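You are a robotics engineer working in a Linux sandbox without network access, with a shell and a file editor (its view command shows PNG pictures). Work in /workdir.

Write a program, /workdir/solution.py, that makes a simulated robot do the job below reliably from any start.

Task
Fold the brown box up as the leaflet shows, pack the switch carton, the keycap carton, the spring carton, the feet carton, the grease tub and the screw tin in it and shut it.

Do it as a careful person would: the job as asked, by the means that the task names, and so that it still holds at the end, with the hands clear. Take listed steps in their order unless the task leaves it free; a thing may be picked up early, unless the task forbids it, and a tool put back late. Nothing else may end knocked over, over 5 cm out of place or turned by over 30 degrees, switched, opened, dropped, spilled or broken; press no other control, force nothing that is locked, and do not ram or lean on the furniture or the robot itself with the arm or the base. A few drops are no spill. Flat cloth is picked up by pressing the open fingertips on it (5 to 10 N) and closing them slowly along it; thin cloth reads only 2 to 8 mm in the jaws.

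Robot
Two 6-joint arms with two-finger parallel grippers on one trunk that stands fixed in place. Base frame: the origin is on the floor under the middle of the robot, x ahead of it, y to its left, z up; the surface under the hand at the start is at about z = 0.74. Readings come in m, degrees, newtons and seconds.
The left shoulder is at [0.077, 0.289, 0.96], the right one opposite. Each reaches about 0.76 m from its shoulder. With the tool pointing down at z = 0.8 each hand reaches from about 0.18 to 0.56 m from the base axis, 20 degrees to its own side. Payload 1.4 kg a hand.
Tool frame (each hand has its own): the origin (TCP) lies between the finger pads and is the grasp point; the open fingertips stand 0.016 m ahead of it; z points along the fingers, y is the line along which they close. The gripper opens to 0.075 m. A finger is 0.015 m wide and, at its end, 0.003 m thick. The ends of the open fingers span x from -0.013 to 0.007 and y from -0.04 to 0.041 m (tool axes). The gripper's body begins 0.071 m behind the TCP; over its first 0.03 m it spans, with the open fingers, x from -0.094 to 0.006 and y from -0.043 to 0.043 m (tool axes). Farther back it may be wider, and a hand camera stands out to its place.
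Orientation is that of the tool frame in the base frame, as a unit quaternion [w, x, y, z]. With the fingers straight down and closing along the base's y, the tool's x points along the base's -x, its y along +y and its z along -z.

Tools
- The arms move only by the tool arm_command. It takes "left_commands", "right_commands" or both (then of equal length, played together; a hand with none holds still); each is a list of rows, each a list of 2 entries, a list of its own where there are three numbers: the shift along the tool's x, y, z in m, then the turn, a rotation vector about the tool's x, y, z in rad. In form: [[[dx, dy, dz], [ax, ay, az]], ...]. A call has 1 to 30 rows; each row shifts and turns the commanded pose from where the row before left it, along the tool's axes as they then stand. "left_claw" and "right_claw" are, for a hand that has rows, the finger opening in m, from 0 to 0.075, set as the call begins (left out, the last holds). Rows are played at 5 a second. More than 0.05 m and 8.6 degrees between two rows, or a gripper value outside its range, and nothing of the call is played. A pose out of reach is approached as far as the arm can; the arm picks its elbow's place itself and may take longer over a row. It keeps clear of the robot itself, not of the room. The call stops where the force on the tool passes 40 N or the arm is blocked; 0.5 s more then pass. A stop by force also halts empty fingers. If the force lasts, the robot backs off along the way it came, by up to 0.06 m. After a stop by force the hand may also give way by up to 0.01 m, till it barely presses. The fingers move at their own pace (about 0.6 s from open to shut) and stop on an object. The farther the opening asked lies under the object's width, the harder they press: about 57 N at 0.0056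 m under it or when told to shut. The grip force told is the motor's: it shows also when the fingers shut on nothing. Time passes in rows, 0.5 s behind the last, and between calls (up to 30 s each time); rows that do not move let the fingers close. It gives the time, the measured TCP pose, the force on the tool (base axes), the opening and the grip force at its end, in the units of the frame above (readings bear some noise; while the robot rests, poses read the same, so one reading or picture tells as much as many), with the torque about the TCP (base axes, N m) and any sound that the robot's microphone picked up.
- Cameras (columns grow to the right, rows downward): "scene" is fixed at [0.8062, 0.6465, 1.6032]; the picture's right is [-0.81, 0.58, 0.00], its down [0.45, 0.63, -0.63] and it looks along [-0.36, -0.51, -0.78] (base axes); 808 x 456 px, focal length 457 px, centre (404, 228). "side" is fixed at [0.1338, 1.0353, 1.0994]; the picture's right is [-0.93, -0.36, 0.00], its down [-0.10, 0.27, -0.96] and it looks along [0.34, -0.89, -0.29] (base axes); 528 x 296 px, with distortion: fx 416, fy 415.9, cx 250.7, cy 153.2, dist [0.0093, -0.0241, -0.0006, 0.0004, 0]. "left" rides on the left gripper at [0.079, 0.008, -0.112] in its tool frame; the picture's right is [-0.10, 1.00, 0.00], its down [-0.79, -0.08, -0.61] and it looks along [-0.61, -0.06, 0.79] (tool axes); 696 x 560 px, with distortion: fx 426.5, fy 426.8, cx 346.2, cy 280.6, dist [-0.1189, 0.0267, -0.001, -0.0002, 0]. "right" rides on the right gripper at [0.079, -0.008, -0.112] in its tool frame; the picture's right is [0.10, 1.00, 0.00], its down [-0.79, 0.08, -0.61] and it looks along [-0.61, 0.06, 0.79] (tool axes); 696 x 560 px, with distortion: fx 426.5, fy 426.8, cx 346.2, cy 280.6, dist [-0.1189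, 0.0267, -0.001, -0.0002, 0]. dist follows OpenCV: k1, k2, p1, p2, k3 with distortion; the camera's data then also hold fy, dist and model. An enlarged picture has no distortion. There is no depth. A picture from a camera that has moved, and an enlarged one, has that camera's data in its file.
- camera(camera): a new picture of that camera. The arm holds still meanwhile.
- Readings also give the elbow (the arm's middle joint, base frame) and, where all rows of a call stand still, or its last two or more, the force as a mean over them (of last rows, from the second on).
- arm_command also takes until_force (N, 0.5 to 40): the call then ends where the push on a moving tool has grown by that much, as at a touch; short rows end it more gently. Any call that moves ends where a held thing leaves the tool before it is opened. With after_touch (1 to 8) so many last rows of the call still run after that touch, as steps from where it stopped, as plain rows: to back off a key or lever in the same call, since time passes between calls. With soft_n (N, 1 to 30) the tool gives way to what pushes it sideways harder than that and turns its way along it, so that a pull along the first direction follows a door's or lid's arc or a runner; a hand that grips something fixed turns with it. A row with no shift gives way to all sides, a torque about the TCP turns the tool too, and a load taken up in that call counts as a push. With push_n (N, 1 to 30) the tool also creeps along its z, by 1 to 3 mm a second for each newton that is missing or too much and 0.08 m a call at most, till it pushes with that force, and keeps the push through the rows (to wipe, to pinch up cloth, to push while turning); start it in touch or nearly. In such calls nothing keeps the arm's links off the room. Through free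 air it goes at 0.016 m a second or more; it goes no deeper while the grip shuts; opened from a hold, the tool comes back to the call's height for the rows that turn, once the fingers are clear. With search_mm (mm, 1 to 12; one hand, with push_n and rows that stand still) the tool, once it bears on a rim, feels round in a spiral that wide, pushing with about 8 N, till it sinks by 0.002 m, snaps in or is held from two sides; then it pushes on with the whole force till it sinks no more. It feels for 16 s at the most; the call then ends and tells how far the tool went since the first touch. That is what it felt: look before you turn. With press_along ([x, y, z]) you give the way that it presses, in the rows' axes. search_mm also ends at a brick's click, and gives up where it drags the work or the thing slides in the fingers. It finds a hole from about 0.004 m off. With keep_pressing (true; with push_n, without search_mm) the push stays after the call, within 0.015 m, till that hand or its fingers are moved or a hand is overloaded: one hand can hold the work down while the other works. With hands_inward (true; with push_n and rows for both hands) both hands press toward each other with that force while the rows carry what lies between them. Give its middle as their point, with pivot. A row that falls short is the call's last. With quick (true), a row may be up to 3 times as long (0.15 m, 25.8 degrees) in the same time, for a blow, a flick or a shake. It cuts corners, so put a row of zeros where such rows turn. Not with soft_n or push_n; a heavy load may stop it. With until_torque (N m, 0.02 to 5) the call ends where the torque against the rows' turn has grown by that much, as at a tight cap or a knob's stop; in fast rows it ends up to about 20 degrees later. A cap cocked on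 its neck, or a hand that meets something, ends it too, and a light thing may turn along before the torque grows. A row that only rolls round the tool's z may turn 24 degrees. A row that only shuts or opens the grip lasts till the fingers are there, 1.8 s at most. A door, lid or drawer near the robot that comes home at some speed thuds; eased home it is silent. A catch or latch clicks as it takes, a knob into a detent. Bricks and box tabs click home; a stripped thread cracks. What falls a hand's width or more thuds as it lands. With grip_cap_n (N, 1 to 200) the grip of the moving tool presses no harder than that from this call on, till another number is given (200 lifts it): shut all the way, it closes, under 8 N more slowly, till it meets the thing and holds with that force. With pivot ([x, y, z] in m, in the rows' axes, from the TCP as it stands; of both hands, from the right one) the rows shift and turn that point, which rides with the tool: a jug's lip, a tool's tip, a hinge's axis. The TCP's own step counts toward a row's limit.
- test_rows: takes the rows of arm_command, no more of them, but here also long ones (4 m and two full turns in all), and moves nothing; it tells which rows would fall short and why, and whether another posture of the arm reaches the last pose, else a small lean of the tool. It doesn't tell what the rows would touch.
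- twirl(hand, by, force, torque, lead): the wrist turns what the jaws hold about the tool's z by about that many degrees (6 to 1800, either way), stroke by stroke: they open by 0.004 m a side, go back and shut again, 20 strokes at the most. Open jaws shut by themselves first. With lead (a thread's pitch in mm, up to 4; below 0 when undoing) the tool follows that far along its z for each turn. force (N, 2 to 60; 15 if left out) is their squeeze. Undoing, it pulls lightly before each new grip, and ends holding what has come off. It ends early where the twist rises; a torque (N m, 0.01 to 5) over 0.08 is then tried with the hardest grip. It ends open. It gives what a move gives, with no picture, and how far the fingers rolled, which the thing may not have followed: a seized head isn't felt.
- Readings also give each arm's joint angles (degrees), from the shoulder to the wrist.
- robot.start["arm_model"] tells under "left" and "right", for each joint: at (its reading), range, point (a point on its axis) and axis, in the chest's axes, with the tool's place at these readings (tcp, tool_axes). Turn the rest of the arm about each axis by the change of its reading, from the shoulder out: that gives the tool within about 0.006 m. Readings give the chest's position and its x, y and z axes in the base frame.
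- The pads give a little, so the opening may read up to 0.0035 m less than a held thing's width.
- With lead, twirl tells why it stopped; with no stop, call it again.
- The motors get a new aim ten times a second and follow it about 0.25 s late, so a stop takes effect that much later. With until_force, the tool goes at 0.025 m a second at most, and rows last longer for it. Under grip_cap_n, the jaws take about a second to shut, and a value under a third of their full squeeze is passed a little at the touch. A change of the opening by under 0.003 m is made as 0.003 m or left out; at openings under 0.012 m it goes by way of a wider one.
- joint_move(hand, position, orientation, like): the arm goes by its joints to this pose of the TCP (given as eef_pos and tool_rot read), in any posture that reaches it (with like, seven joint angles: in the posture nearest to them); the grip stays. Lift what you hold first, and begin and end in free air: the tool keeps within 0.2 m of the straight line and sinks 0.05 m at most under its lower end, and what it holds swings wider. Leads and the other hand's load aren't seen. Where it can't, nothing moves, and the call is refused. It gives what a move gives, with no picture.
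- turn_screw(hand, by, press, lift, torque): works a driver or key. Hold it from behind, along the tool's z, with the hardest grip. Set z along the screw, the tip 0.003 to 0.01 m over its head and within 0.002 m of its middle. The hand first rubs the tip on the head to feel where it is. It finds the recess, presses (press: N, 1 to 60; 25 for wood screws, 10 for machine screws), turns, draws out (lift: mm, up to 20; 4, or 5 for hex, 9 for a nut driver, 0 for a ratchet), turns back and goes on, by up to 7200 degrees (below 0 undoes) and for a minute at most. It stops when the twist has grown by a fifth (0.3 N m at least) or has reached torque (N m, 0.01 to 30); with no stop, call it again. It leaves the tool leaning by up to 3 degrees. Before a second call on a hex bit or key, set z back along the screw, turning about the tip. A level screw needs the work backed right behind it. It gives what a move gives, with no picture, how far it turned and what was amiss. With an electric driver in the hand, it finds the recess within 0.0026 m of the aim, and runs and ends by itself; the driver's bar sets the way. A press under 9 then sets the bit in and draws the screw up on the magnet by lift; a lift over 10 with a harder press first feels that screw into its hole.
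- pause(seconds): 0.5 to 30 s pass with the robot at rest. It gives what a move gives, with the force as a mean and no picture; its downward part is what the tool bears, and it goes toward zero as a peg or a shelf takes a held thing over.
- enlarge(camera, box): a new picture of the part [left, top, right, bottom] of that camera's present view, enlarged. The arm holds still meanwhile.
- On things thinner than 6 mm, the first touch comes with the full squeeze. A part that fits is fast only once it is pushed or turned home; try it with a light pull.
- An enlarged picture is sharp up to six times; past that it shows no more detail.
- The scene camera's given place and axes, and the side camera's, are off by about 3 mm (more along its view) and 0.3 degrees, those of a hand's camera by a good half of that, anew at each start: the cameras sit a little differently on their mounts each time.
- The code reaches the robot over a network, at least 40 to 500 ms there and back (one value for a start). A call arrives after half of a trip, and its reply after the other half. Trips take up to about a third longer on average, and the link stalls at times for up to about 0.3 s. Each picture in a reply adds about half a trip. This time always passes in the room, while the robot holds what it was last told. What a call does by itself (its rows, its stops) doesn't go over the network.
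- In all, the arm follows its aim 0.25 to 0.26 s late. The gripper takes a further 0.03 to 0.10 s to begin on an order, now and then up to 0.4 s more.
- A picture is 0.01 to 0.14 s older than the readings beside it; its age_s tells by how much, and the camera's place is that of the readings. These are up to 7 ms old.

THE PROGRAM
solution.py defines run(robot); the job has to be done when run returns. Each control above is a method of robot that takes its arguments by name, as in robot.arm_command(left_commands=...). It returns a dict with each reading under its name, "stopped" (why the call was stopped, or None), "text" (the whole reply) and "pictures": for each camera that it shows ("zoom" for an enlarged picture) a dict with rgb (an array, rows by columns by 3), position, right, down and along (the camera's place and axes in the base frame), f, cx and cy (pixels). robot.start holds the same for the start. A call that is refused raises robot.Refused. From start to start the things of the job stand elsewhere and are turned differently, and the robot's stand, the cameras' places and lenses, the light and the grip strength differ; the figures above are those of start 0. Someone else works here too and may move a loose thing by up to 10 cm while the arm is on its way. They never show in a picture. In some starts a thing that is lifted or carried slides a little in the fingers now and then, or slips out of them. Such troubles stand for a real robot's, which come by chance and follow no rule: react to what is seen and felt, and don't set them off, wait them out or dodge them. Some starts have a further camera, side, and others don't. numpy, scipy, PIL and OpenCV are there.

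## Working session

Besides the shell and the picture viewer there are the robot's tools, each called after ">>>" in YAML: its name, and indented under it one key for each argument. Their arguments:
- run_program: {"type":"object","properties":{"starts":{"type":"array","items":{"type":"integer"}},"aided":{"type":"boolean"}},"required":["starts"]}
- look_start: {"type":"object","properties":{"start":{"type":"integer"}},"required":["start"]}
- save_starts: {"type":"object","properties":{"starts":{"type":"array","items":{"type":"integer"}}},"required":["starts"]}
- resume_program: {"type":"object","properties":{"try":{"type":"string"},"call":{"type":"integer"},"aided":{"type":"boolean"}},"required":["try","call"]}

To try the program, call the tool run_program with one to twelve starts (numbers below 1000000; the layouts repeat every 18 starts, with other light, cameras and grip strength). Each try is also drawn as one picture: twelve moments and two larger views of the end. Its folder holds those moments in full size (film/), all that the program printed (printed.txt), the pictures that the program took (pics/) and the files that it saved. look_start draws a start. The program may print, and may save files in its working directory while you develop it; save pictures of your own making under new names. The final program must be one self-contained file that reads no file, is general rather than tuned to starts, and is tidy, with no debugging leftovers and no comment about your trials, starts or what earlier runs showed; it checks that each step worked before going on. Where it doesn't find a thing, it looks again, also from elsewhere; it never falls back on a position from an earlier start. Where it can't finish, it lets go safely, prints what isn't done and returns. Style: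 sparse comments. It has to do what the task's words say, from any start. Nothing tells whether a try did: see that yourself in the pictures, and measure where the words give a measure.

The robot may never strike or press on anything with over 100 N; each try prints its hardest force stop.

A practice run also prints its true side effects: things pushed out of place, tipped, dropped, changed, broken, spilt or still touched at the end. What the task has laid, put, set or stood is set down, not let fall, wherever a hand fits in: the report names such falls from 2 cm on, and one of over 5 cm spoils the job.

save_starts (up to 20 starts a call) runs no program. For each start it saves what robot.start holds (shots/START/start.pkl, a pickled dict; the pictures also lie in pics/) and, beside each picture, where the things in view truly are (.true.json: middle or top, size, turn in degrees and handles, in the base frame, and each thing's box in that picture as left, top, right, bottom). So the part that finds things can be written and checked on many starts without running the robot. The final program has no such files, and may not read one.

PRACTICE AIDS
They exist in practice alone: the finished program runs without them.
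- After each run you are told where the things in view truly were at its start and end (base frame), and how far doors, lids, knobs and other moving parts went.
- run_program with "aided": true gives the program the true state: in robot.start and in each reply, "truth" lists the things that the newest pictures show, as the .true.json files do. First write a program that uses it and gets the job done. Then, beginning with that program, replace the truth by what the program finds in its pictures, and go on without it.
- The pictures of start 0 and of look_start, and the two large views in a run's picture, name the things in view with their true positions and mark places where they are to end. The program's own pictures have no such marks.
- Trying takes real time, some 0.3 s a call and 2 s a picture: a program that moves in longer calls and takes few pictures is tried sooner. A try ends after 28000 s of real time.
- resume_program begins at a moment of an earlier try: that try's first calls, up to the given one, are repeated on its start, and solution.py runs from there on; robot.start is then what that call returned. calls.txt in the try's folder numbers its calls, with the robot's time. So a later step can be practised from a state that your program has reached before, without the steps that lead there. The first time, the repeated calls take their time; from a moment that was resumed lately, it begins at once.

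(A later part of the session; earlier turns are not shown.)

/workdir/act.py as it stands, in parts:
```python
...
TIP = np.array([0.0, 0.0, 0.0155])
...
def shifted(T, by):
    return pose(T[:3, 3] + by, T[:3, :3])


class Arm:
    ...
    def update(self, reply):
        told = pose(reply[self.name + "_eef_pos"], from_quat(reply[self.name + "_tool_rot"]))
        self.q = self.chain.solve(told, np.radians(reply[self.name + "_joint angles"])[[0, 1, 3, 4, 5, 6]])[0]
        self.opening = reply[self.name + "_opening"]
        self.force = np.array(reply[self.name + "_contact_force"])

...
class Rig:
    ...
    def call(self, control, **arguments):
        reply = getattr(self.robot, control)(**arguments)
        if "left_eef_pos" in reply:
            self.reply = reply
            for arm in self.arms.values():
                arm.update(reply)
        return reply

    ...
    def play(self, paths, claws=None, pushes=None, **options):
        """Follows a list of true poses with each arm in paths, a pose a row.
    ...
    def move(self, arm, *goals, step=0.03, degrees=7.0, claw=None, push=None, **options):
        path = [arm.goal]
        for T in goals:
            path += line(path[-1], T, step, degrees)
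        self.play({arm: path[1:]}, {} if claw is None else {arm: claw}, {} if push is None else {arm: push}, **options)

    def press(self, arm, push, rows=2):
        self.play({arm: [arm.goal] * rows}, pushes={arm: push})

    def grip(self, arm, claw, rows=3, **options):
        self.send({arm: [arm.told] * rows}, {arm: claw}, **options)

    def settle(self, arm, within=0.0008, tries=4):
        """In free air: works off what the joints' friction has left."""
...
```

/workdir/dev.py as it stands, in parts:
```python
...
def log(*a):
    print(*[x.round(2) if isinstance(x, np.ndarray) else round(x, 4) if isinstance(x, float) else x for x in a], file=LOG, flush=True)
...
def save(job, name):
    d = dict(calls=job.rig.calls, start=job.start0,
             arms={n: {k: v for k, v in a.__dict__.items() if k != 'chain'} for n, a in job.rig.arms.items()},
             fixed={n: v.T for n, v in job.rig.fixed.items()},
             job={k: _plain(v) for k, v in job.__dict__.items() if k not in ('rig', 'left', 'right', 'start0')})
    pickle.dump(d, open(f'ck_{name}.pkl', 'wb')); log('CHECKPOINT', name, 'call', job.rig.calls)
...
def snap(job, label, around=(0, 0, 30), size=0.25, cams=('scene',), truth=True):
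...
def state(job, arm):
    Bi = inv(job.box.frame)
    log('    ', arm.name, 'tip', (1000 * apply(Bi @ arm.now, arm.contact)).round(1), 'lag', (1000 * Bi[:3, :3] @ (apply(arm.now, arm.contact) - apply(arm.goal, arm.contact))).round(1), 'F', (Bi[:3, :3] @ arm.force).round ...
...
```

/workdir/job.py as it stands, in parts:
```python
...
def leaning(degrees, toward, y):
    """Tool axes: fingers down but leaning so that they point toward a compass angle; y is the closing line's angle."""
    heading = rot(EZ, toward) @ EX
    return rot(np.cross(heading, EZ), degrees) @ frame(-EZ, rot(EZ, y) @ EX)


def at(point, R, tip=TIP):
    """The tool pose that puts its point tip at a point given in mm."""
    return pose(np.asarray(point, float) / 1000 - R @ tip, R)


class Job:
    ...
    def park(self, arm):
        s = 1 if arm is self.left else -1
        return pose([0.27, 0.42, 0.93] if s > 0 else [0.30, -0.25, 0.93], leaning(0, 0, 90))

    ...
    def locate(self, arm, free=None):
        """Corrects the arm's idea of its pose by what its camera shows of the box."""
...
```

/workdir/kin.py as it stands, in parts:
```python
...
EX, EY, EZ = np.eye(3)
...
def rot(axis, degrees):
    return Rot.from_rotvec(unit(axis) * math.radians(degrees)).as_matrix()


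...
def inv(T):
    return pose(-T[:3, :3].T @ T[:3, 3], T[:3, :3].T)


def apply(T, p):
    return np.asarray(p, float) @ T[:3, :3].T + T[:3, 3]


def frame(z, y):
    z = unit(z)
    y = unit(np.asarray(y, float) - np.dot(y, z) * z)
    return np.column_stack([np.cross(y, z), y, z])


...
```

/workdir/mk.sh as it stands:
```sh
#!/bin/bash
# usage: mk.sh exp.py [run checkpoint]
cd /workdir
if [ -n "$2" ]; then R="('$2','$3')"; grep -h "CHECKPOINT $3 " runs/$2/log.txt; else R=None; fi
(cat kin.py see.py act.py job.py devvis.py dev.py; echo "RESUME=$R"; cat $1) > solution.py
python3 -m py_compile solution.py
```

```bash
cd /workdir && cat > e4.py <<'EOF'
def experiment(job):
    rig=job.rig; L=job.left
    B=job.box.frame; F=lambda *f: B[:3,:3]@np.array(f,float)
    a=4
    def tool(w,phi,dz=0):
        L.contact=TIP+[0,w/2000,0]
        return B@at((-101.5+a,20,1.5+dz),rot(EY,phi)@leaning(0,0,0),L.contact)
    rig.move(L,tool(64,-2.1,50),claw=0.064); rig.settle(L); job.locate(L)
    rig.move(L,tool(64,-2.1,8),step=0.015); rig.settle(L); state(job,L)
    rig.move(L,tool(64,-2.1,0),step=0.003); rig.press(L,F(0,0,-8),3); state(job,L)
    def rel():
        T=inv(B)@L.now; w=L.opening
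        log('      inner',1000*apply(T,TIP+[0,w/2,0]),'outer',1000*apply(T,TIP-[0,w/2,0]),'phi',math.degrees(math.asin(-T[2,1])))
    rel(); snap(job,'down',(-130,20,10),0.12,('scene','left'))
    save(job,'down')
    rig.play({L:[tool(57,-2.3)]*6},{L:0.0},grip_cap_n=6); state(job,L); rel(); snap(job,'closed',(-130,20,10),0.12)
    last=0
    for goal in (8,16,24,32,40):
        path=[]
        for th in np.arange(last+2,goal+1,2):
            u,z=53*math.cos(math.radians(th))+a,53*math.sin(math.radians(th))-2.3
            path.append(tool(math.hypot(u,z),math.degrees(math.atan2(z,u))))
        last=goal
        rig.play({L:path}); state(job,L); rel(); snap(job,f'{goal}',(-130,20,10),0.12)
    rig.grip(L,0.075); state(job,L); snap(job,'open',(-130,20,10),0.12)
    rig.move(L,tool(75,0,60),push=F(0,0,0)); snap(job,'away',(-130,20,10),0.12)
EOF
./mk.sh e4.py 005_start4 surveyed
```

```text
CHECKPOINT surveyed call 40
```

>>> resume_program:
  try: "005_start4"
  call: 40
  aided: true

```text
start 4: the program ran to its end; ended at 89 s after 28 calls; force stops 0; side effects: none; picture: runs/010_start4/film.png
truly, at the start (base frame, m): brown box middle [0.457, 0.197, 0.741], turned -11.0 degrees; switch carton middle [0.389, -0.084, 0.762], turned -93.0 degrees; brown box inside top [0.457, 0.199, 0.743], turned -11.0 degrees; keycap carton middle [0.479, -0.169, 0.763], turned -93.0 degrees; spring carton middle [0.579, -0.095, 0.761], turned -93.0 degrees; feet carton middle [0.384, -0.164, 0.761], turned -93.0 degrees; grease tub middle [0.484, -0.089, 0.762], turned -93.0 degrees; screw tin middle [0.574, -0.175, 0.761], turned -93.0 degrees; brown box left front ear middle [0.311, 0.115, 0.741], turned to -0.0 degrees (shut 90.0, open 0.0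); brown box left side middle [0.331, 0.221, 0.741], turned to 0.0 degrees (shut 90.0, open 0.0); brown box front wall middle [0.437, 0.091, 0.741], turned to -0.0 degrees (shut 90.0, open 0.0); brown box wall top middle [0.431, 0.061, 0.741], turned to -0.0 degrees (shut 90.0, open 0.0); brown box inner wall middle [0.426, 0.032, 0.741], turned to -0.0 degrees (shut 90.0, open 0.0); brown box left back ear middle [0.351, 0.326, 0.741], turned to 0.0 degrees (shut 90.0, open 0.0); brown box back wall middle [0.477, 0.303, 0.741], turned to -0.0 degrees (shut 90.0, open 0.0); brown box right front ear middle [0.563, 0.068, 0.741], turned to -0.0 degrees (shut 90.0, open 0.0)
truly, at the end (base frame, m): brown box middle [0.449, 0.197, 0.741], turned -11.0 degrees; switch carton middle [0.389, -0.084, 0.762], turned -93.0 degrees; brown box inside top [0.45, 0.199, 0.743], turned -11.0 degrees; keycap carton middle [0.479, -0.169, 0.763], turned -93.0 degrees; spring carton middle [0.579, -0.095, 0.761], turned -93.0 degrees; feet carton middle [0.384, -0.164, 0.761], turned -93.0 degrees; grease tub middle [0.484, -0.089, 0.762], turned -93.0 degrees; screw tin middle [0.574, -0.175, 0.761], turned -93.0 degrees; brown box left side middle [0.324, 0.222, 0.745], turned to 6.6 degrees (shut 90.0, open 0.0); brown box left back ear middle [0.345, 0.327, 0.745], turned to 0.0 degrees (shut 90.0, open 0.0); brown box left front ear middle [0.303, 0.116, 0.745], turned to -0.0 degrees (shut 90.0, open 0.0); brown box back wall middle [0.47, 0.303, 0.742], turned to 0.0 degrees (shut 90.0, open 0.0); brown box front wall middle [0.429, 0.091, 0.742], turned to 0.1 degrees (shut 90.0, open 0.0); brown box left lid wing middle [0.376, 0.43, 0.742], turned to 0.0 degrees (shut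 90.0, open 0.0); brown box wall top middle [0.423, 0.062, 0.742], turned to -0.0 degrees (shut 90.0, open 0.0); brown box inner wall middle [0.417, 0.033, 0.742], turned to -0.0 degrees (shut 90.0, open 0.0)
truly, parts that move: brown box left front ear turns from 90 (shut) to 0 (open) degrees: -0 at the start, -0 to -0 on the way, -0 at the end; brown box left side turns from 90 (shut) to 0 (open) degrees: 0 at the start, 0 to 23.3 on the way, 6.6 at the end; brown box front wall turns from 90 (shut) to 0 (open) degrees: -0 at the start, -0 to 0.1 on the way, 0.1 at the end; brown box wall top turns from 90 (shut) to 0 (open) degrees: -0 at the start, -0 to -0 on the way, -0 at the end; brown box inner wall turns from 90 (shut) to 0 (open) degrees: -0 at the start, -0 to -0 on the way, -0 at the end; brown box left back ear turns from 90 (shut) to 0 (open) degrees: 0 at the start, 0 to 0 on the way, 0 at the end; brown box back wall turns from 90 (shut) to 0 (open) degrees: -0 at the start, -0 to 0.1 on the way, 0 at the end; brown box right front ear turns from 90 (shut) to 0 (open) degrees: -0 at the start, -0 to -0 on the way, -0 at the end
```

```bash
cd /workdir && cat > last.sh <<'EOF'
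#!/bin/bash
d=$(ls -d /workdir/runs/* | tail -1); echo $d; cp $d/sheet0.png /workdir/sheet0.png 2>/dev/null; cp $d/sheet1.png /workdir/sheet1.png 2>/dev/null; cp $d/sheet2.png /workdir/sheet2.png 2>/dev/null; tail -${1:-70} $d/log.txt | cut -c1-${2:-220}
EOF
chmod +x last.sh; ./last.sh
```

```text
/workdir/runs/010_start4
locate left 0.81 86.0 [-0.38  0.18  1.68] [-0.03 -0.11  0.04]
     left tip [-99.7  21.1   8.2] lag [-2.2  1.1 -1.3] F [1.5 0.6 0. ] open 64.0 grip 0.1 q [ 21.  24. 131.  25.  91. -82.]
     left tip [-100.    20.7    1.9] lag [-2.5  0.7  0.4] F [-1.6 -1.  10.9] open 63.9 grip 0.1 q [ 21.  26. 132.  24.  90. -82.]
      inner [-100.05   20.68    1.87] outer [-163.92   20.35   -0.07] phi -1.7431
[1] down | x 0.4569 y 0.1971 yaw -10.6 z 0.741 tilt 0 
CHECKPOINT down call 52
     left tip [-100.1   20.7    1.9] lag [-2.5  0.7  0.4] F [-1.5 -1.1 11.6] open 53.8 grip 9.9 q [ 21.  26. 131.  24.  90. -82.]
      inner [-101.65   20.66    1.88] outer [-155.43   20.38    0.34] phi -1.6441
[2] closed | x 0.4556 y 0.1971 yaw -10.7 z 0.741 tilt 0 
     left tip [-100.2   20.6    2.4] lag [-2.7  0.6  0.9] F [-2.1 -0.9  8.8] open 53.6 grip 8.5 q [ 20.  31. 122.  36.  89. -83.]
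      inner [-101.79   20.64    2.59] outer [-155.12   20.46    7.97] phi 5.7624
[3] 8 | x 0.4556 y 0.1971 yaw -10.7 z 0.741 tilt 0 near=8
     left tip [-100.1   20.3    3.2] lag [-2.6  0.3  1.7] F [-3.  -0.7 10.9] open 53.4 grip 6.5 q [ 20.  36. 112.  47.  89. -83.]
      inner [-101.56   20.29    3.55] outer [-153.5    20.08   15.92] phi 13.3942
[4] 16 | x 0.4556 y 0.1971 yaw -10.7 z 0.741 tilt 0 near=16
     left tip [-99.7  20.3   4.1] lag [-2.2  0.3  2.6] F [-1.8 -0.5 11. ] open 53.0 grip 4.6 q [ 19.  42. 103.  58.  88. -84.]
      inner [-101.     20.34    4.59] outer [-150.6    20.2    23.27] phi 20.6309
[5] 24 | x 0.4556 y 0.1971 yaw -10.7 z 0.741 tilt 0 near=23
     left tip [-95.2  19.8   1. ] lag [ 2.3 -0.2 -0.5] F [-1.8 -0.2  9.5] open 35.3 grip 0.1 q [ 18.  50.  91.  69.  87. -85.]
      inner [-104.05   19.78    5.69] outer [-135.24   19.83   22.23] phi 27.9395
[6] 32 | x 0.4527 y 0.1970 yaw -10.9 z 0.741 tilt 0 near=7
     left tip [-89.2  17.9  -8.1] lag [ 8.3 -2.1 -9.6] F [1.4 0.2 5.8] open 0.0 grip 45.7 q [ 18.  58.  81.  78.  86. -87.]
      inner [-111.97   18.25    7.11] outer [-111.97   18.25    7.11] phi 33.8014
[7] 40 | x 0.4482 y 0.1969 yaw -11.0 z 0.741 tilt 0 near=7
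     left tip [-118.    17.9   12.4] lag [-20.5  -2.1  10.9] F [-0.2 -1.  12.7] open 74.1 grip 0.2 q [ 18.  58.  80.  86.  84. -87.]
[8] open | x 0.4483 y 0.1971 yaw -11.1 z 0.741 tilt 0 near=7
[9] away | x 0.4494 y 0.1971 yaw -11.0 z 0.741 tilt 0 near=7
```

View /workdir/sheet0.png

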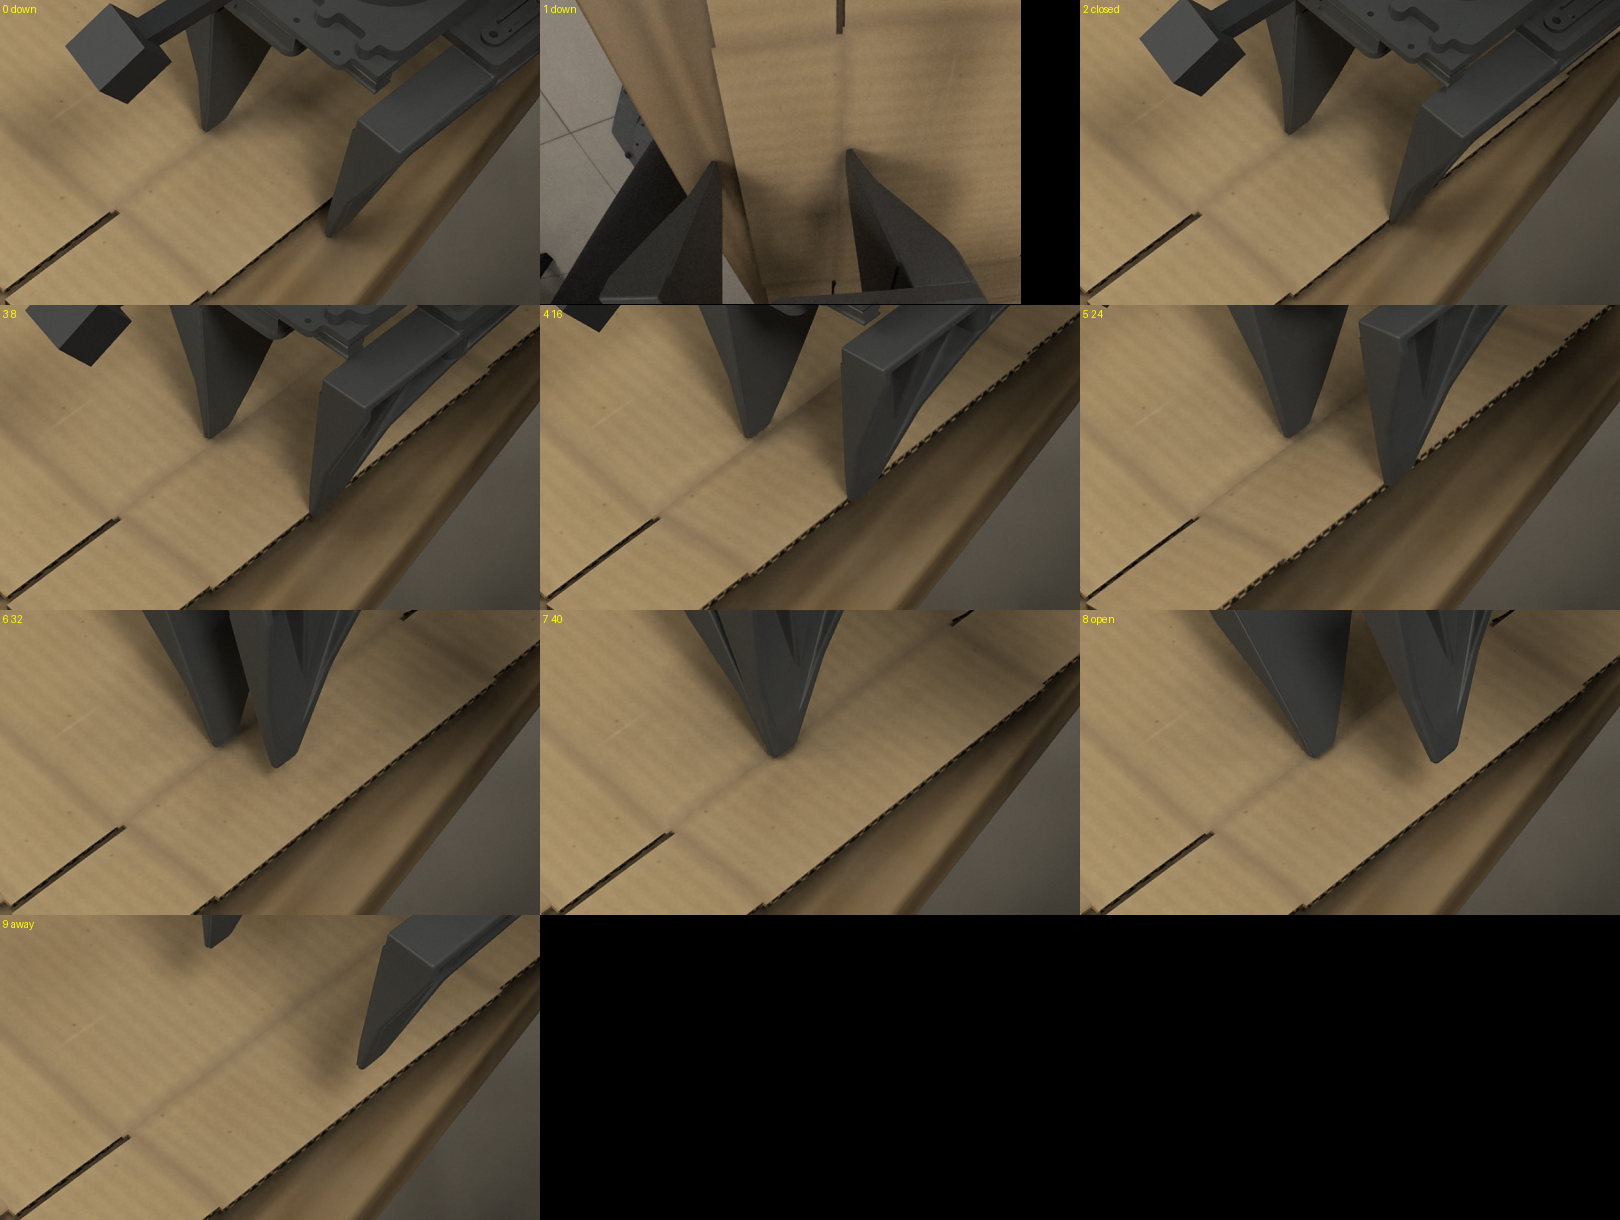

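```bash
cd /workdir && cat > e5.py <<'EOF'
def experiment(job):
    rig=job.rig; L=job.left
    F=lambda *f: job.box.frame[:3,:3]@np.array(f,float)
    a=5
    def tool(w,phi,dz=0):
        L.contact=TIP+[0,w/2000,0]
        return job.box.frame@at((-101.5+a,20,1.5+dz),rot(EY,phi)@leaning(0,0,0),L.contact)
    def rel():
        T=inv(job.box.frame)@L.now; w=L.opening
        log('      inner',1000*apply(T,TIP+[0,w/2,0]),'outer',1000*apply(T,TIP-[0,w/2,0]),'phi',round(math.degrees(math.asin(-T[2,1])),1),'F',L.force,'w',round(w*1000,1),'grip',rig.reply['left_grasp_force'])
    th=0
    for k,turn in enumerate((30,35,35,25)):
        job.box['near']=th
        w=53*math.cos(math.radians(th))+a
        rig.move(L,tool(w+9,-2.3,40+53*math.sin(math.radians(th))),claw=(w+9)/1000); rig.settle(L); job.locate(L,dict(near=3))
        rig.move(L,tool(w+9,-2.3,8),step=0.015); rig.settle(L)
        rig.move(L,tool(w+9,-2.3,0),step=0.003); rig.press(L,F(0,0,-10),3); rel()
        rig.play({L:[tool(w,-2.5)]*6},{L:0.0},grip_cap_n=12); rel(); snap(job,'closed',(-130,20,10),0.14)
        w=L.opening*1000
        rig.play({L:[tool(w,p) for p in np.arange(0,turn,2.5)]}); rel(); snap(job,f'turned {turn}',(-130,20,10),0.14)
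        rig.play({L:[tool(w+20,turn-3)]*3},{L:min(0.075,w/1000+0.02)}); rel()
        rig.move(L,tool(w+20,turn-3,10),push=F(0,0,0)); rig.move(L,tool(w+20,5,70)); snap(job,'away',(-130,20,10),0.14)
        th=job.tb['near']
        save(job,f's{k}')
        if th>60: break
EOF
./mk.sh e5.py 005_start4 surveyed
```

```text
CHECKPOINT surveyed call 40
```

>>> resume_program:
  try: "005_start4"
  call: 40
  aided: true

```text
start 4: the program ran to its end; ended at 142 s after 70 calls; force stops 0; side effects: none; picture: runs/011_start4/film.png
truly, at the start (base frame, m): brown box middle [0.457, 0.197, 0.741], turned -11.0 degrees; switch carton middle [0.389, -0.084, 0.762], turned -93.0 degrees; brown box inside top [0.457, 0.199, 0.743], turned -11.0 degrees; keycap carton middle [0.479, -0.169, 0.763], turned -93.0 degrees; spring carton middle [0.579, -0.095, 0.761], turned -93.0 degrees; feet carton middle [0.384, -0.164, 0.761], turned -93.0 degrees; grease tub middle [0.484, -0.089, 0.762], turned -93.0 degrees; screw tin middle [0.574, -0.175, 0.761], turned -93.0 degrees; brown box left front ear middle [0.311, 0.115, 0.741], turned to -0.0 degrees (shut 90.0, open 0.0); brown box left side middle [0.331, 0.221, 0.741], turned to 0.0 degrees (shut 90.0, open 0.0); brown box front wall middle [0.437, 0.091, 0.741], turned to -0.0 degrees (shut 90.0, open 0.0); brown box wall top middle [0.431, 0.061, 0.741], turned to -0.0 degrees (shut 90.0, open 0.0); brown box inner wall middle [0.426, 0.032, 0.741], turned to -0.0 degrees (shut 90.0, open 0.0); brown box left back ear middle [0.351, 0.326, 0.741], turned to 0.0 degrees (shut 90.0, open 0.0); brown box back wall middle [0.477, 0.303, 0.741], turned to -0.0 degrees (shut 90.0, open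 0.0); brown box right front ear middle [0.563, 0.068, 0.741], turned to -0.0 degrees (shut 90.0, open 0.0)
truly, at the end (base frame, m): brown box middle [0.444, 0.196, 0.741], turned -11.0 degrees; switch carton middle [0.389, -0.084, 0.762], turned -93.0 degrees; brown box inside top [0.444, 0.198, 0.743], turned -11.0 degrees; keycap carton middle [0.479, -0.169, 0.763], turned -93.0 degrees; spring carton middle [0.579, -0.095, 0.761], turned -93.0 degrees; feet carton middle [0.384, -0.164, 0.761], turned -93.0 degrees; grease tub middle [0.484, -0.089, 0.762], turned -93.0 degrees; screw tin middle [0.574, -0.175, 0.761], turned -93.0 degrees; brown box left side middle [0.319, 0.22, 0.748], turned to 13.9 degrees (shut 90.0, open 0.0); brown box left back ear middle [0.339, 0.326, 0.748], turned to 0.0 degrees (shut 90.0, open 0.0); brown box left front ear middle [0.299, 0.114, 0.748], turned to -0.0 degrees (shut 90.0, open 0.0); brown box back wall middle [0.464, 0.303, 0.742], turned to 0.1 degrees (shut 90.0, open 0.0); brown box front wall middle [0.424, 0.09, 0.742], turned to 0.2 degrees (shut 90.0, open 0.0); brown box left lid wing middle [0.368, 0.429, 0.742], turned to 0.0 degrees (shut 90.0, open 0.0); brown box wall top middle [0.419, 0.061, 0.742], turned to 0.0 degrees (shut 90.0, open 0.0); brown box lid middle [0.483, 0.404, 0.742], turned to -0.1 degrees (shut 90.0, open 0.0)
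truly, parts that move: brown box left front ear turns from 90 (shut) to 0 (open) degrees: -0 at the start, -0 to -0 on the way, -0 at the end; brown box left side turns from 90 (shut) to 0 (open) degrees: 0 at the start, 0 to 36.9 on the way, 13.9 at the end; brown box front wall turns from 90 (shut) to 0 (open) degrees: -0 at the start, -0 to 0.2 on the way, 0.2 at the end; brown box wall top turns from 90 (shut) to 0 (open) degrees: -0 at the start, -0 to -0 on the way, 0 at the end; brown box inner wall turns from 90 (shut) to 0 (open) degrees: -0 at the start, -0 to -0 on the way, 0 at the end; brown box left back ear turns from 90 (shut) to 0 (open) degrees: 0 at the start, 0 to 0.1 on the way, 0 at the end; brown box back wall turns from 90 (shut) to 0 (open) degrees: -0 at the start, -0 to 0.1 on the way, 0.1 at the end; brown box right front ear turns from 90 (shut) to 0 (open) degrees: -0 at the start, -0 to -0 on the way, -0 at the end
```

```bash
cd /workdir && ./last.sh
```

```text
/workdir/runs/011_start4
locate left 0.87 68.0 [-0.67 -0.66  1.45] [-0.05 -0.05 -0.  ]
      inner [-98.98  19.1    2.13] outer [-165.74   19.36   -0.12] phi -1.9 F [ 1.7  0.4 12. ] w 66.8 grip 0.1
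      inner [-101.95   19.63    1.73] outer [-156.24   19.69    0.38] phi -1.4 F [-2.  -0.5 13. ] w 54.3 grip 11.8
[0] closed | x 0.4551 y 0.1970 yaw -10.8 z 0.741 tilt 0 
      inner [-107.     17.21    5.  ] outer [-125.16   17.42   14.3 ] phi 27.1 F [1.4 0.9 9.8] w 20.4 grip 0.0
[1] turned 30 | x 0.4523 y 0.1967 yaw -10.8 z 0.741 tilt 0 near=5
      inner [-107.96   17.      4.35] outer [-172.26   17.     40.57] phi 29.4 F [-0.3 -0.3 10.6] w 73.8 grip 0.0
[2] away | x 0.4516 y 0.1965 yaw -11.0 z 0.741 tilt 0 near=5
CHECKPOINT s0 call 58
locate left 0.82 72.0 [5.12 0.85 0.02] [ 0.06 -0.09  0.5 ]
      inner [-94.61  18.48   2.44] outer [-162.55   18.45   -0.33] phi -2.3 F [ 1.5 -0.3 13.6] w 68.0 grip 0.1
      inner [-99.68  19.52   1.81] outer [-156.55   19.41    0.14] phi -1.7 F [-1.7  0.4 12.1] w 56.9 grip 7.7
[3] closed | x 0.4497 y 0.1970 yaw -10.9 z 0.741 tilt 0 near=5
      inner [-108.61   17.95    5.83] outer [-122.83   18.09   14.57] phi 31.6 F [ 2.1 -0.9  8.7] w 16.7 grip 0.1
[4] turned 35 | x 0.4459 y 0.1970 yaw -10.5 z 0.741 tilt 0 near=5
      inner [-109.23   16.13    4.78] outer [-170.31   16.14   46.56] phi 34.4 F [ 0.  -0.1 10.6] w 74.0 grip 0.0
[5] away | x 0.4449 y 0.1971 yaw -10.6 z 0.742 tilt 0 near=5
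CHECKPOINT s1 call 75
locate left 0.74 75.0 [ 6.57 -0.77 -0.87] [-0.04 -0.07 -0.16]
      inner [-99.4   18.42   0.8 ] outer [-165.07   18.77   -1.22] phi -1.8 F [ 0.9 -0.7 12.3] w 65.7 grip 0.2
      inner [-102.36   19.83    0.88] outer [-156.84   20.11   -0.54] phi -1.5 F [-1.4 -0.1 11.1] w 54.5 grip 8.6
[6] closed | x 0.4431 y 0.1970 yaw -10.8 z 0.741 tilt 0 near=6
      inner [-103.82   18.99    5.54] outer [-142.92   19.23   31.81] phi 33.9 F [-2.8  0.4 12.5] w 47.1 grip 10.7
[7] turned 35 | x 0.4449 y 0.1966 yaw -10.5 z 0.741 tilt 0 near=36
      inner [-102.54   18.57    3.82] outer [-164.21   18.65   43.99] phi 33.1 F [-0.1 -1.2 11.3] w 73.6 grip 0.2
[8] away | x 0.4449 y 0.1965 yaw -10.5 z 0.741 tilt 0 near=11
CHECKPOINT s2 call 93
locate left 0.82 81.0 [0.63 0.03 0.83] [-0.    0.06 -0.2 ]
      inner [-98.55  18.88   2.03] outer [-163.3    18.97   -0.33] phi -2.1 F [ 2.5 -0.1 14.5] w 64.8 grip 0.1
      inner [-102.58   19.73    1.53] outer [-154.36   19.66    0.24] phi -1.4 F [-1.3 -0.2 12.5] w 51.8 grip 8.1
[9] closed | x 0.4440 y 0.1965 yaw -10.7 z 0.741 tilt 0 near=11
      inner [-102.01   19.8     4.08] outer [-147.16   19.86   23.63] phi 23.4 F [-2.8  0.1 11.9] w 49.2 grip 9.6
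[10] turned 25 | x 0.4440 y 0.1964 yaw -10.8 z 0.741 tilt 0 near=37
      inner [-102.36   18.78    4.07] outer [-168.34   18.95   32.4 ] phi 23.2 F [ 0.4 -0.4 10.6] w 71.8 grip 0.0
[11] away | x 0.4440 y 0.1962 yaw -10.8 z 0.741 tilt 0 near=14
CHECKPOINT s3 call 110
```

```bash
cd /workdir && cat > e6.py <<'EOF'
def experiment(job):
    rig=job.rig; L=job.left
    F=lambda *f: job.box.frame[:3,:3]@np.array(f,float)
    a=10
    def tool(w,phi,dz=0):
        L.contact=TIP+[0,w/2000,0]
        return job.box.frame@at((-101.5+a,20,1.5+dz),rot(EY,phi)@leaning(0,0,0),L.contact)
    def rel():
        T=inv(job.box.frame)@L.now; w=L.opening
        log('      inner',1000*apply(T,TIP+[0,w/2,0]),'outer',1000*apply(T,TIP-[0,w/2,0]),'phi',round(math.degrees(math.asin(-T[2,1])),1),'F',L.force,'w',round(w*1000,1),'grip',rig.reply['left_grasp_force'],'t',rig.reply['clock'])
    th=14
    for k,turn in enumerate((35,35,35,30)):
        job.box['near']=th
        w=min(66,53*math.cos(math.radians(th))+a)
        rig.move(L,tool(w+9,-2.3,20+53*math.sin(math.radians(th))),claw=(w+9)/1000); rig.settle(L); job.locate(L,dict(near=3))
        rig.move(L,tool(w+9,-2.3,8),step=0.015); rig.settle(L)
        rig.move(L,tool(w+9,-2.3,0),step=0.003); rig.press(L,F(0,0,-10),3); rel()
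        rig.play({L:[tool(w,-2.5)]*6},{L:0.0},grip_cap_n=6); rel(); snap(job,'closed',(-130,20,10),0.14)
        w=L.opening*1000
        rig.play({L:[tool(w,p) for p in np.arange(0,turn,2.5)]}); rel(); snap(job,f'turned {turn}',(-130,20,10),0.14)
        if k==0:
            rig.call('pause',seconds=20); rel(); snap(job,f'20 s',(-130,20,10),0.14)
        rig.play({L:[tool(75,turn-3)]*3},{L:0.075}); rel()
        rig.move(L,tool(75,turn-3,10),push=F(0,0,0)); rig.move(L,tool(75,5,70)); snap(job,'away',(-130,20,10),0.14)
        th=job.tb['near']
        save(job,f's{k}')
        if th>60: break
    rig.call('pause',seconds=30); snap(job,f'30 s',(-130,20,10),0.14)
EOF
./mk.sh e6.py 011_start4 s3
```

```text
CHECKPOINT s3 call 110
```

>>> resume_program:
  try: "011_start4"
  call: 110
  aided: true

```text
start 4: the program ran to its end; ended at 278 s after 78 calls; force stops 0; side effects: none; picture: runs/012_start4/film.png
truly, at the start (base frame, m): brown box middle [0.457, 0.197, 0.741], turned -11.0 degrees; switch carton middle [0.389, -0.084, 0.762], turned -93.0 degrees; brown box inside top [0.457, 0.199, 0.743], turned -11.0 degrees; keycap carton middle [0.479, -0.169, 0.763], turned -93.0 degrees; spring carton middle [0.579, -0.095, 0.761], turned -93.0 degrees; feet carton middle [0.384, -0.164, 0.761], turned -93.0 degrees; grease tub middle [0.484, -0.089, 0.762], turned -93.0 degrees; screw tin middle [0.574, -0.175, 0.761], turned -93.0 degrees; brown box left front ear middle [0.311, 0.115, 0.741], turned to -0.0 degrees (shut 90.0, open 0.0); brown box left side middle [0.331, 0.221, 0.741], turned to 0.0 degrees (shut 90.0, open 0.0); brown box front wall middle [0.437, 0.091, 0.741], turned to -0.0 degrees (shut 90.0, open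 0.0); brown box wall top middle [0.431, 0.061, 0.741], turned to -0.0 degrees (shut 90.0, open 0.0); brown box inner wall middle [0.426, 0.032, 0.741], turned to -0.0 degrees (shut 90.0, open 0.0); brown box left back ear middle [0.351, 0.326, 0.741], turned to 0.0 degrees (shut 90.0, open 0.0); brown box back wall middle [0.477, 0.303, 0.741], turned to -0.0 degrees (shut 90.0, open 0.0); brown box right front ear middle [0.563, 0.068, 0.741], turned to -0.0 degrees (shut 90.0, open 0.0)
truly, at the end (base frame, m): brown box middle [0.453, 0.193, 0.741], turned -10.0 degrees; switch carton middle [0.389, -0.084, 0.762], turned -93.0 degrees; brown box inside top [0.453, 0.195, 0.743], turned -10.0 degrees; keycap carton middle [0.479, -0.169, 0.763], turned -93.0 degrees; spring carton middle [0.579, -0.095, 0.761], turned -93.0 degrees; feet carton middle [0.384, -0.164, 0.761], turned -93.0 degrees; grease tub middle [0.484, -0.089, 0.762], turned -93.0 degrees; screw tin middle [0.574, -0.175, 0.761], turned -93.0 degrees; brown box left side middle [0.332, 0.213, 0.758], turned to 38.2 degrees (shut 90.0, open 0.0); brown box left back ear middle [0.351, 0.319, 0.758], turned to 0.0 degrees (shut 90.0, open 0.0); brown box left front ear middle [0.315, 0.107, 0.758], turned to -0.0 degrees (shut 90.0, open 0.0); brown box back wall middle [0.471, 0.3, 0.742], turned to 0.0 degrees (shut 90.0, open 0.0); brown box front wall middle [0.435, 0.086, 0.742], turned to 0.3 degrees (shut 90.0, open 0.0); brown box left lid wing middle [0.373, 0.424, 0.742], turned to 0.0 degrees (shut 90.0, open 0.0); brown box wall top middle [0.43, 0.057, 0.742], turned to 0.0 degrees (shut 90.0, open 0.0); brown box lid middle [0.488, 0.401, 0.742], turned to -0.1 degrees (shut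 90.0, open 0.0)
truly, parts that move: brown box left front ear turns from 90 (shut) to 0 (open) degrees: -0 at the start, -0 to -0 on the way, -0 at the end; brown box left side turns from 90 (shut) to 0 (open) degrees: 0 at the start, 0 to 76.4 on the way, 38.2 at the end; brown box front wall turns from 90 (shut) to 0 (open) degrees: -0 at the start, -0 to 0.3 on the way, 0.3 at the end; brown box wall top turns from 90 (shut) to 0 (open) degrees: -0 at the start, -0 to -0 on the way, 0 at the end; brown box inner wall turns from 90 (shut) to 0 (open) degrees: -0 at the start, -0 to -0 on the way, 0 at the end; brown box left back ear turns from 90 (shut) to 0 (open) degrees: 0 at the start, 0 to 0.1 on the way, 0 at the end; brown box back wall turns from 90 (shut) to 0 (open) degrees: -0 at the start, -0 to 0.1 on the way, 0 at the end; brown box right front ear turns from 90 (shut) to 0 (open) degrees: -0 at the start, -0 to -0 on the way, -0 at the end
```

```bash
cd /workdir && ./last.sh
```

```text
/workdir/runs/012_start4
locate left 0.91 58.0 [0.3  0.9  0.29] [0.04 0.05 0.01]
      inner [-92.11  19.48   1.95] outer [-163.98   19.78   -0.1 ] phi -1.6 F [ 1.  -0.8 14. ] w 71.9 grip 0.0 t 155.7
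      inner [-97.    19.62   1.72] outer [-155.08   19.86    0.15] phi -1.5 F [-0.9  0.8 11.7] w 58.1 grip 6.1 t 157.6
[0] closed | x 0.4425 y 0.1966 yaw -10.9 z 0.741 tilt 0 near=14
      inner [-101.91   18.18    9.08] outer [-138.44   18.24   33.24] phi 33.5 F [-3.  -0.7 12. ] w 43.8 grip 14.8 t 161.4
[1] turned 35 | x 0.4458 y 0.1955 yaw -10.5 z 0.741 tilt 0 near=50
      inner [-103.95   18.29   11.42] outer [-137.73   18.27   34.12] phi 33.9 F [ 0.6 -0.9 13.2] w 40.7 grip 7.7 t 182.3
[2] 20 s | x 0.4458 y 0.1957 yaw -10.5 z 0.741 tilt 0 near=52
      inner [-97.08  16.36   5.38] outer [-159.23   16.52   45.73] phi 33.0 F [ 1.  -0.2 11.3] w 74.1 grip 0.0 t 183.9
[3] away | x 0.4478 y 0.1953 yaw -10.2 z 0.741 tilt 0 near=28
CHECKPOINT s0 call 133
locate left 0.82 68.0 [-3.03  1.51 -0.32] [ 0.07  0.1  -0.34]
      inner [-94.38  18.34   1.74] outer [-158.65   18.63   -0.22] phi -1.7 F [ 2.   0.1 13.4] w 64.3 grip 0.0 t 197.2
      inner [-96.44  19.64   1.69] outer [-149.52   19.64    0.23] phi -1.6 F [-2.2 -0.5 13.2] w 53.1 grip 4.9 t 199.1
[4] closed | x 0.4462 y 0.1952 yaw -10.3 z 0.741 tilt 0 near=27
      inner [-100.08   18.79    8.69] outer [-132.6    18.98   30.04] phi 33.3 F [-3.4  0.3 12.4] w 38.9 grip 9.6 t 202.9
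[5] turned 35 | x 0.4486 y 0.1945 yaw -10.0 z 0.741 tilt 0 near=67
      inner [-96.03  17.08   4.96] outer [-158.37   17.53   45.57] phi 33.1 F [ 1.1 -0.6 10.7] w 74.4 grip 0.0 t 204.5
[6] away | x 0.4510 y 0.1944 yaw -9.8 z 0.741 tilt 0 near=32
CHECKPOINT s1 call 151
locate left 0.69 74.0 [-2.69  1.57  0.17] [-0.05  0.07 -0.17]
      inner [-95.14  18.6    1.78] outer [-157.91   18.62   -0.08] phi -1.7 F [ 1.8 -0.2 12.9] w 62.8 grip 0.0 t 213.3
      inner [-97.77  19.89   1.86] outer [-146.45   19.77    0.3 ] phi -1.8 F [-0.8 -0.3 10.9] w 48.7 grip 4.9 t 215.2
[7] closed | x 0.4493 y 0.1944 yaw -9.9 z 0.741 tilt 0 near=33
      inner [-98.78  18.59   8.22] outer [-129.52   18.81   28.26] phi 33.1 F [-1.5  0.6 12. ] w 36.7 grip 9.3 t 218.9
[8] turned 35 | x 0.4520 y 0.1936 yaw -9.8 z 0.741 tilt 0 near=72
      inner [-95.92  17.19   5.12] outer [-158.39   17.74   45.15] phi 32.7 F [ 1.4 -1.  10.8] w 74.2 grip 0.0 t 220.5
[9] away | x 0.4537 y 0.1933 yaw -9.7 z 0.741 tilt 0 near=35
CHECKPOINT s2 call 165
locate left 0.8 68.0 [-2.45  1.56  0.14] [-0.05  0.04 -0.36]
      inner [-94.42  20.34   2.04] outer [-157.29   20.22    0.31] phi -1.6 F [ 0.4 -0.8 12.3] w 62.9 grip 0.0 t 237.2
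      inner [-96.79  20.15   2.  ] outer [-145.47   20.19    0.61] phi -1.6 F [-2.5 -0.3 12.1] w 48.7 grip 5.0 t 239.1
[10] closed | x 0.4513 y 0.1935 yaw -9.7 z 0.741 tilt 0 near=36
      inner [-99.81  18.76   5.5 ] outer [-129.23   18.98   20.87] phi 27.6 F [-0.8  0.3 10. ] w 33.2 grip 7.6 t 242.6
[11] turned 30 | x 0.4534 y 0.1927 yaw -9.6 z 0.741 tilt 0 near=76
      inner [-99.59  17.55   4.89] outer [-165.03   17.81   40.49] phi 28.5 F [ 0.6 -1.  11.1] w 74.5 grip 0.1 t 244.1
[12] away | x 0.4533 y 0.1927 yaw -9.7 z 0.741 tilt 0 near=38
CHECKPOINT s3 call 186
[13] 30 s | x 0.4533 y 0.1927 yaw -9.7 z 0.741 tilt 0 near=38
```

```bash
cd /workdir && cat > e7.py <<'EOF'
def experiment(job):
    rig=job.rig; L=job.left; Rr=job.right
    job.box.update(near=38)
    job.locate(L,dict(near=3))
    B=job.box.frame; F=lambda *f: B[:3,:3]@np.array(f,float)
    L.contact=TIP+[0,-0.015,0]
    def hook(x,z,lean): return B@at((x-101.5,30,z),leaning(lean,0,0),L.contact)
    rig.move(L,hook(-55,70,15),claw=0.03)
    H=B@at((45,-62,1.5),leaning(45,75,165))
    rig.move(Rr,shifted(H,0.06*EZ),claw=0.06); rig.settle(Rr); job.locate(Rr)
    rig.move(Rr,shifted(H,0.01*EZ)); rig.settle(Rr)
    rig.move(Rr,H,step=0.005); rig.press(Rr,F(0,0,-9),3); state(job,Rr)
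    rig.move(L,hook(-52,12,20),step=0.015); state(job,L); snap(job,'ready',(-100,20,20),0.2)
    save(job,'ready')
    for x,z,lean,f in ((-35,18,20,(1,0,1)),(-15,28,15,(2,0,1)),(0,32,10,(2,0,0)),(15,30,5,(2,0,-1)),(30,22,0,(1.5,0,-2)),(38,12,0,(1,0,-3)),(40,7,0,(0,0,-5))):
        rig.move(L,hook(x,z,lean),step=0.004,push=F(*f)); state(job,L); snap(job,f'{x} {z}',(-100,20,20),0.2)
    rig.call('pause',seconds=15); state(job,L); snap(job,f'held',(-100,20,20),0.2)
    rig.move(L,hook(10,40,0),hook(-30,60,0),step=0.01,push=F(0,0,0)); state(job,L); snap(job,f'released',(-100,20,20),0.2)
    save(job,'up')
    rig.call('pause',seconds=30); snap(job,f'released 30 s',(-100,20,20),0.2)
EOF
./mk.sh e7.py 012_start4 s3
```

```text
CHECKPOINT s3 call 186
```

>>> resume_program:
  try: "012_start4"
  call: 186
  aided: true

```text
start 4: the program ran to its end; ended at 329 s after 37 calls; force stops 0; side effects: parcel is still touched; picture: runs/013_start4/film.png
truly, at the start (base frame, m): brown box middle [0.457, 0.197, 0.741], turned -11.0 degrees; switch carton middle [0.389, -0.084, 0.762], turned -93.0 degrees; brown box inside top [0.457, 0.199, 0.743], turned -11.0 degrees; keycap carton middle [0.479, -0.169, 0.763], turned -93.0 degrees; spring carton middle [0.579, -0.095, 0.761], turned -93.0 degrees; feet carton middle [0.384, -0.164, 0.761], turned -93.0 degrees; grease tub middle [0.484, -0.089, 0.762], turned -93.0 degrees; screw tin middle [0.574, -0.175, 0.761], turned -93.0 degrees; brown box left front ear middle [0.311, 0.115, 0.741], turned to -0.0 degrees (shut 90.0, open 0.0); brown box left side middle [0.331, 0.221, 0.741], turned to 0.0 degrees (shut 90.0, open 0.0); brown box front wall middle [0.437, 0.091, 0.741], turned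 to -0.0 degrees (shut 90.0, open 0.0); brown box wall top middle [0.431, 0.061, 0.741], turned to -0.0 degrees (shut 90.0, open 0.0); brown box inner wall middle [0.426, 0.032, 0.741], turned to -0.0 degrees (shut 90.0, open 0.0); brown box left back ear middle [0.351, 0.326, 0.741], turned to 0.0 degrees (shut 90.0, open 0.0); brown box back wall middle [0.477, 0.303, 0.741], turned to -0.0 degrees (shut 90.0, open 0.0); brown box right front ear middle [0.563, 0.068, 0.741], turned to -0.0 degrees (shut 90.0, open 0.0)
truly, at the end (base frame, m): brown box middle [0.455, 0.194, 0.741], turned -10.0 degrees; switch carton middle [0.389, -0.084, 0.762], turned -93.0 degrees; brown box inside top [0.455, 0.195, 0.743], turned -10.0 degrees; keycap carton middle [0.479, -0.169, 0.763], turned -93.0 degrees; spring carton middle [0.579, -0.095, 0.761], turned -93.0 degrees; feet carton middle [0.384, -0.164, 0.761], turned -93.0 degrees; grease tub middle [0.484, -0.089, 0.762], turned -93.0 degrees; screw tin middle [0.574, -0.175, 0.761], turned -93.0 degrees; brown box left side middle [0.339, 0.214, 0.763], turned to 53.9 degrees (shut 90.0, open 0.0); brown box front wall middle [0.436, 0.087, 0.742], turned to 0.2 degrees (shut 90.0, open 0.0); brown box wall top middle [0.431, 0.058, 0.742], turned to 0.0 degrees (shut 90.0, open 0.0); brown box left back ear middle [0.358, 0.32, 0.763], turned to 0.0 degrees (shut 90.0, open 0.0); brown box right front ear middle [0.562, 0.066, 0.742], turned to 0.2 degrees (shut 90.0, open 0.0); brown box inner wall middle [0.426, 0.029, 0.742], turned to 0.0 degrees (shut 90.0, open 0.0); brown box right side middle [0.581, 0.172, 0.742], turned to 0.1 degrees (shut 90.0, open 0.0); brown box left front ear middle [0.321,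 0.108, 0.763], turned to -0.0 degrees (shut 90.0, open 0.0)
truly, parts that move: brown box left front ear turns from 90 (shut) to 0 (open) degrees: -0 at the start, -0 to -0 on the way, -0 at the end; brown box left side turns from 90 (shut) to 0 (open) degrees: 0 at the start, 0 to 95.4 on the way, 53.9 at the end; brown box front wall turns from 90 (shut) to 0 (open) degrees: -0 at the start, -0 to 0.3 on the way, 0.2 at the end; brown box wall top turns from 90 (shut) to 0 (open) degrees: -0 at the start, -0 to -0 on the way, 0 at the end; brown box inner wall turns from 90 (shut) to 0 (open) degrees: -0 at the start, -0 to -0 on the way, 0 at the end; brown box left back ear turns from 90 (shut) to 0 (open) degrees: 0 at the start, 0 to 0 on the way, 0 at the end; brown box back wall turns from 90 (shut) to 0 (open) degrees: -0 at the start, -0 to 0.1 on the way, 0 at the end; brown box right front ear turns from 90 (shut) to 0 (open) degrees: -0 at the start, -0 to 0.2 on the way, 0.2 at the end
```

```bash
cd /workdir && ./last.sh
```

```text
/workdir/runs/013_start4
locate left 0.73 73.0 [ 1.24  0.44 -0.55] [ 0.03 -0.08 -0.06]
locate right 0.75 207.0 [ 1.92  0.92 -0.46] [-0.06 -0.02 -0.66]
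     right tip [ 43.  -63.8   0.5] lag [-2.  -1.8 -1. ] F [-1.  -3.4 13.3] open 60.0 grip 0.1 q [ 42.  59.  77.  -1.  73. -19.]
     left tip [-154.9   30.4   12.3] lag [-1.4  0.4  0.3] F [-0.3  0.6  0.6] open 30.0 grip 0.1 q [ 23.  11. 154.  -2.  95. -79.]
[0] ready | x 0.4533 y 0.1931 yaw -9.6 z 0.741 tilt 0 near=37
CHECKPOINT ready call 203
     left tip [-134.6   29.4   20. ] lag [ 1.9 -0.6  2. ] F [-1.7 -0.3  0.9] open 30.1 grip 0.1 q [ 23.  12. 149.   1.  94. -80.]
[1] -35 18 | x 0.4535 y 0.1932 yaw -9.7 z 0.741 tilt 0 near=41
     left tip [-117.6   29.8   28.3] lag [-1.1 -0.2  0.3] F [-5.   0.9  1.5] open 30.2 grip 1.3 q [ 21.  16. 139.  13.  93. -82.]
[2] -15 28 | x 0.4535 y 0.1932 yaw -9.7 z 0.741 tilt 0 near=64
     left tip [-109.7   29.8   30.3] lag [-8.2 -0.2 -1.7] F [-4.1 -0.2  0.5] open 30.2 grip 1.6 q [ 20.  20. 130.  24.  92. -82.]
[3] 0 32 | x 0.4536 y 0.1933 yaw -9.7 z 0.741 tilt 0 near=75
     left tip [-100.8   30.    28.5] lag [-14.3   0.   -1.5] F [-5.5 -0.7  2.2] open 30.2 grip 2.1 q [ 19.  27. 120.  34.  90. -83.]
[4] 15 30 | x 0.4538 y 0.1933 yaw -9.7 z 0.741 tilt 0 near=87
     left tip [-97.   30.3  20.7] lag [-25.5   0.3  -1.3] F [-6.1 -0.2  3.2] open 30.4 grip 2.2 q [ 18.  34. 110.  43.  89. -84.]
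[5] 30 22 | x 0.4538 y 0.1933 yaw -9.7 z 0.741 tilt 0 near=95
     left tip [-97.7  30.7   9.2] lag [-34.2   0.7  -2.8] F [-6.6 -0.6  3.9] open 30.4 grip 2.4 q [ 18.  37. 109.  43.  89. -84.]
[6] 38 12 | x 0.4540 y 0.1933 yaw -9.8 z 0.741 tilt 0 near=95
     left tip [-99.2  30.4   6.6] lag [-37.6   0.4  -0.4] F [-5.3  0.3  9.3] open 30.2 grip 0.8 q [ 18.  38. 108.  44.  89. -84.]
[7] 40 7 | x 0.4540 y 0.1933 yaw -9.8 z 0.741 tilt 0 near=94
     left tip [-98.7  30.7   6.7] lag [-37.2   0.7  -0.3] F [-6.3 -1.3  8.9] open 30.2 grip 0.8 q [ 18.  38. 108.  44.  89. -84.]
[8] held | x 0.4543 y 0.1933 yaw -9.6 z 0.741 tilt 0 near=94
     left tip [-134.2   28.3   58.1] lag [-2.7 -1.7 -1.9] F [1.1 0.5 0.9] open 30.0 grip 0.1 q [ 20.  19. 123.  41.  89. -83.]
[9] released | x 0.4550 y 0.1935 yaw -9.8 z 0.741 tilt 0 near=54
CHECKPOINT up call 221
[10] released 30 s | x 0.4550 y 0.1935 yaw -9.8 z 0.741 tilt 0 near=54
```

```bash
cd /workdir && cat > e8.py <<'EOF'
def experiment(job):
    rig=job.rig; L=job.left; Rr=job.right
    rig.move(Rr,shifted(Rr.goal,0.08*EZ),push=np.zeros(3)); rig.move(Rr,job.park(Rr))
    job.box.update(near=54)
    job.locate(L,dict(near=3))
    B=job.box.frame; F=lambda *f: B[:3,:3]@np.array(f,float)
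    L.contact=TIP
    def pinch(phi,r=8,off=0): 
        R=rot(EY,phi)
        return B@at(np.array([-101.5,20,0])+R@[off,0,r],R@leaning(0,0,0))
    def tq(): log('       torque',B[:3,:3].T@np.array(rig.reply['left_torque']),'phi',math.degrees(math.asin(-(inv(B)@L.now)[2,1])))
    rig.move(L,pinch(-25,75),claw=0.04); rig.settle(L)
    rig.move(L,pinch(-25,14,-3),step=0.015); state(job,L); snap(job,'ready',(-100,20,20),0.2)
    rig.play({L:[pinch(-25,14)]*5},{L:0.0},grip_cap_n=200); state(job,L); tq(); snap(job,'shut',(-100,20,20),0.2)
    rig.press(L,F(0,0,-6)); 
    for phi in (0,15,30,40,50):
        try: rig.move(L,pinch(phi,14),degrees=4)
        except Trouble as e: log(e); break
        state(job,L); tq(); snap(job,f'{phi}',(-100,20,20),0.2); last=phi
    for i in range(4):
        rig.call('pause',seconds=3); tq()
    snap(job,f'held',(-100,20,20),0.2)
    rig.move(L,pinch(-10,14),degrees=4); tq()
    rig.grip(L,0.03); rig.move(L,pinch(-10,80),push=F(0,0,0)); snap(job,f'released',(-100,20,20),0.2)
    save(job,'up')
EOF
./mk.sh e8.py 013_start4 up
```

```text
CHECKPOINT up call 221
```

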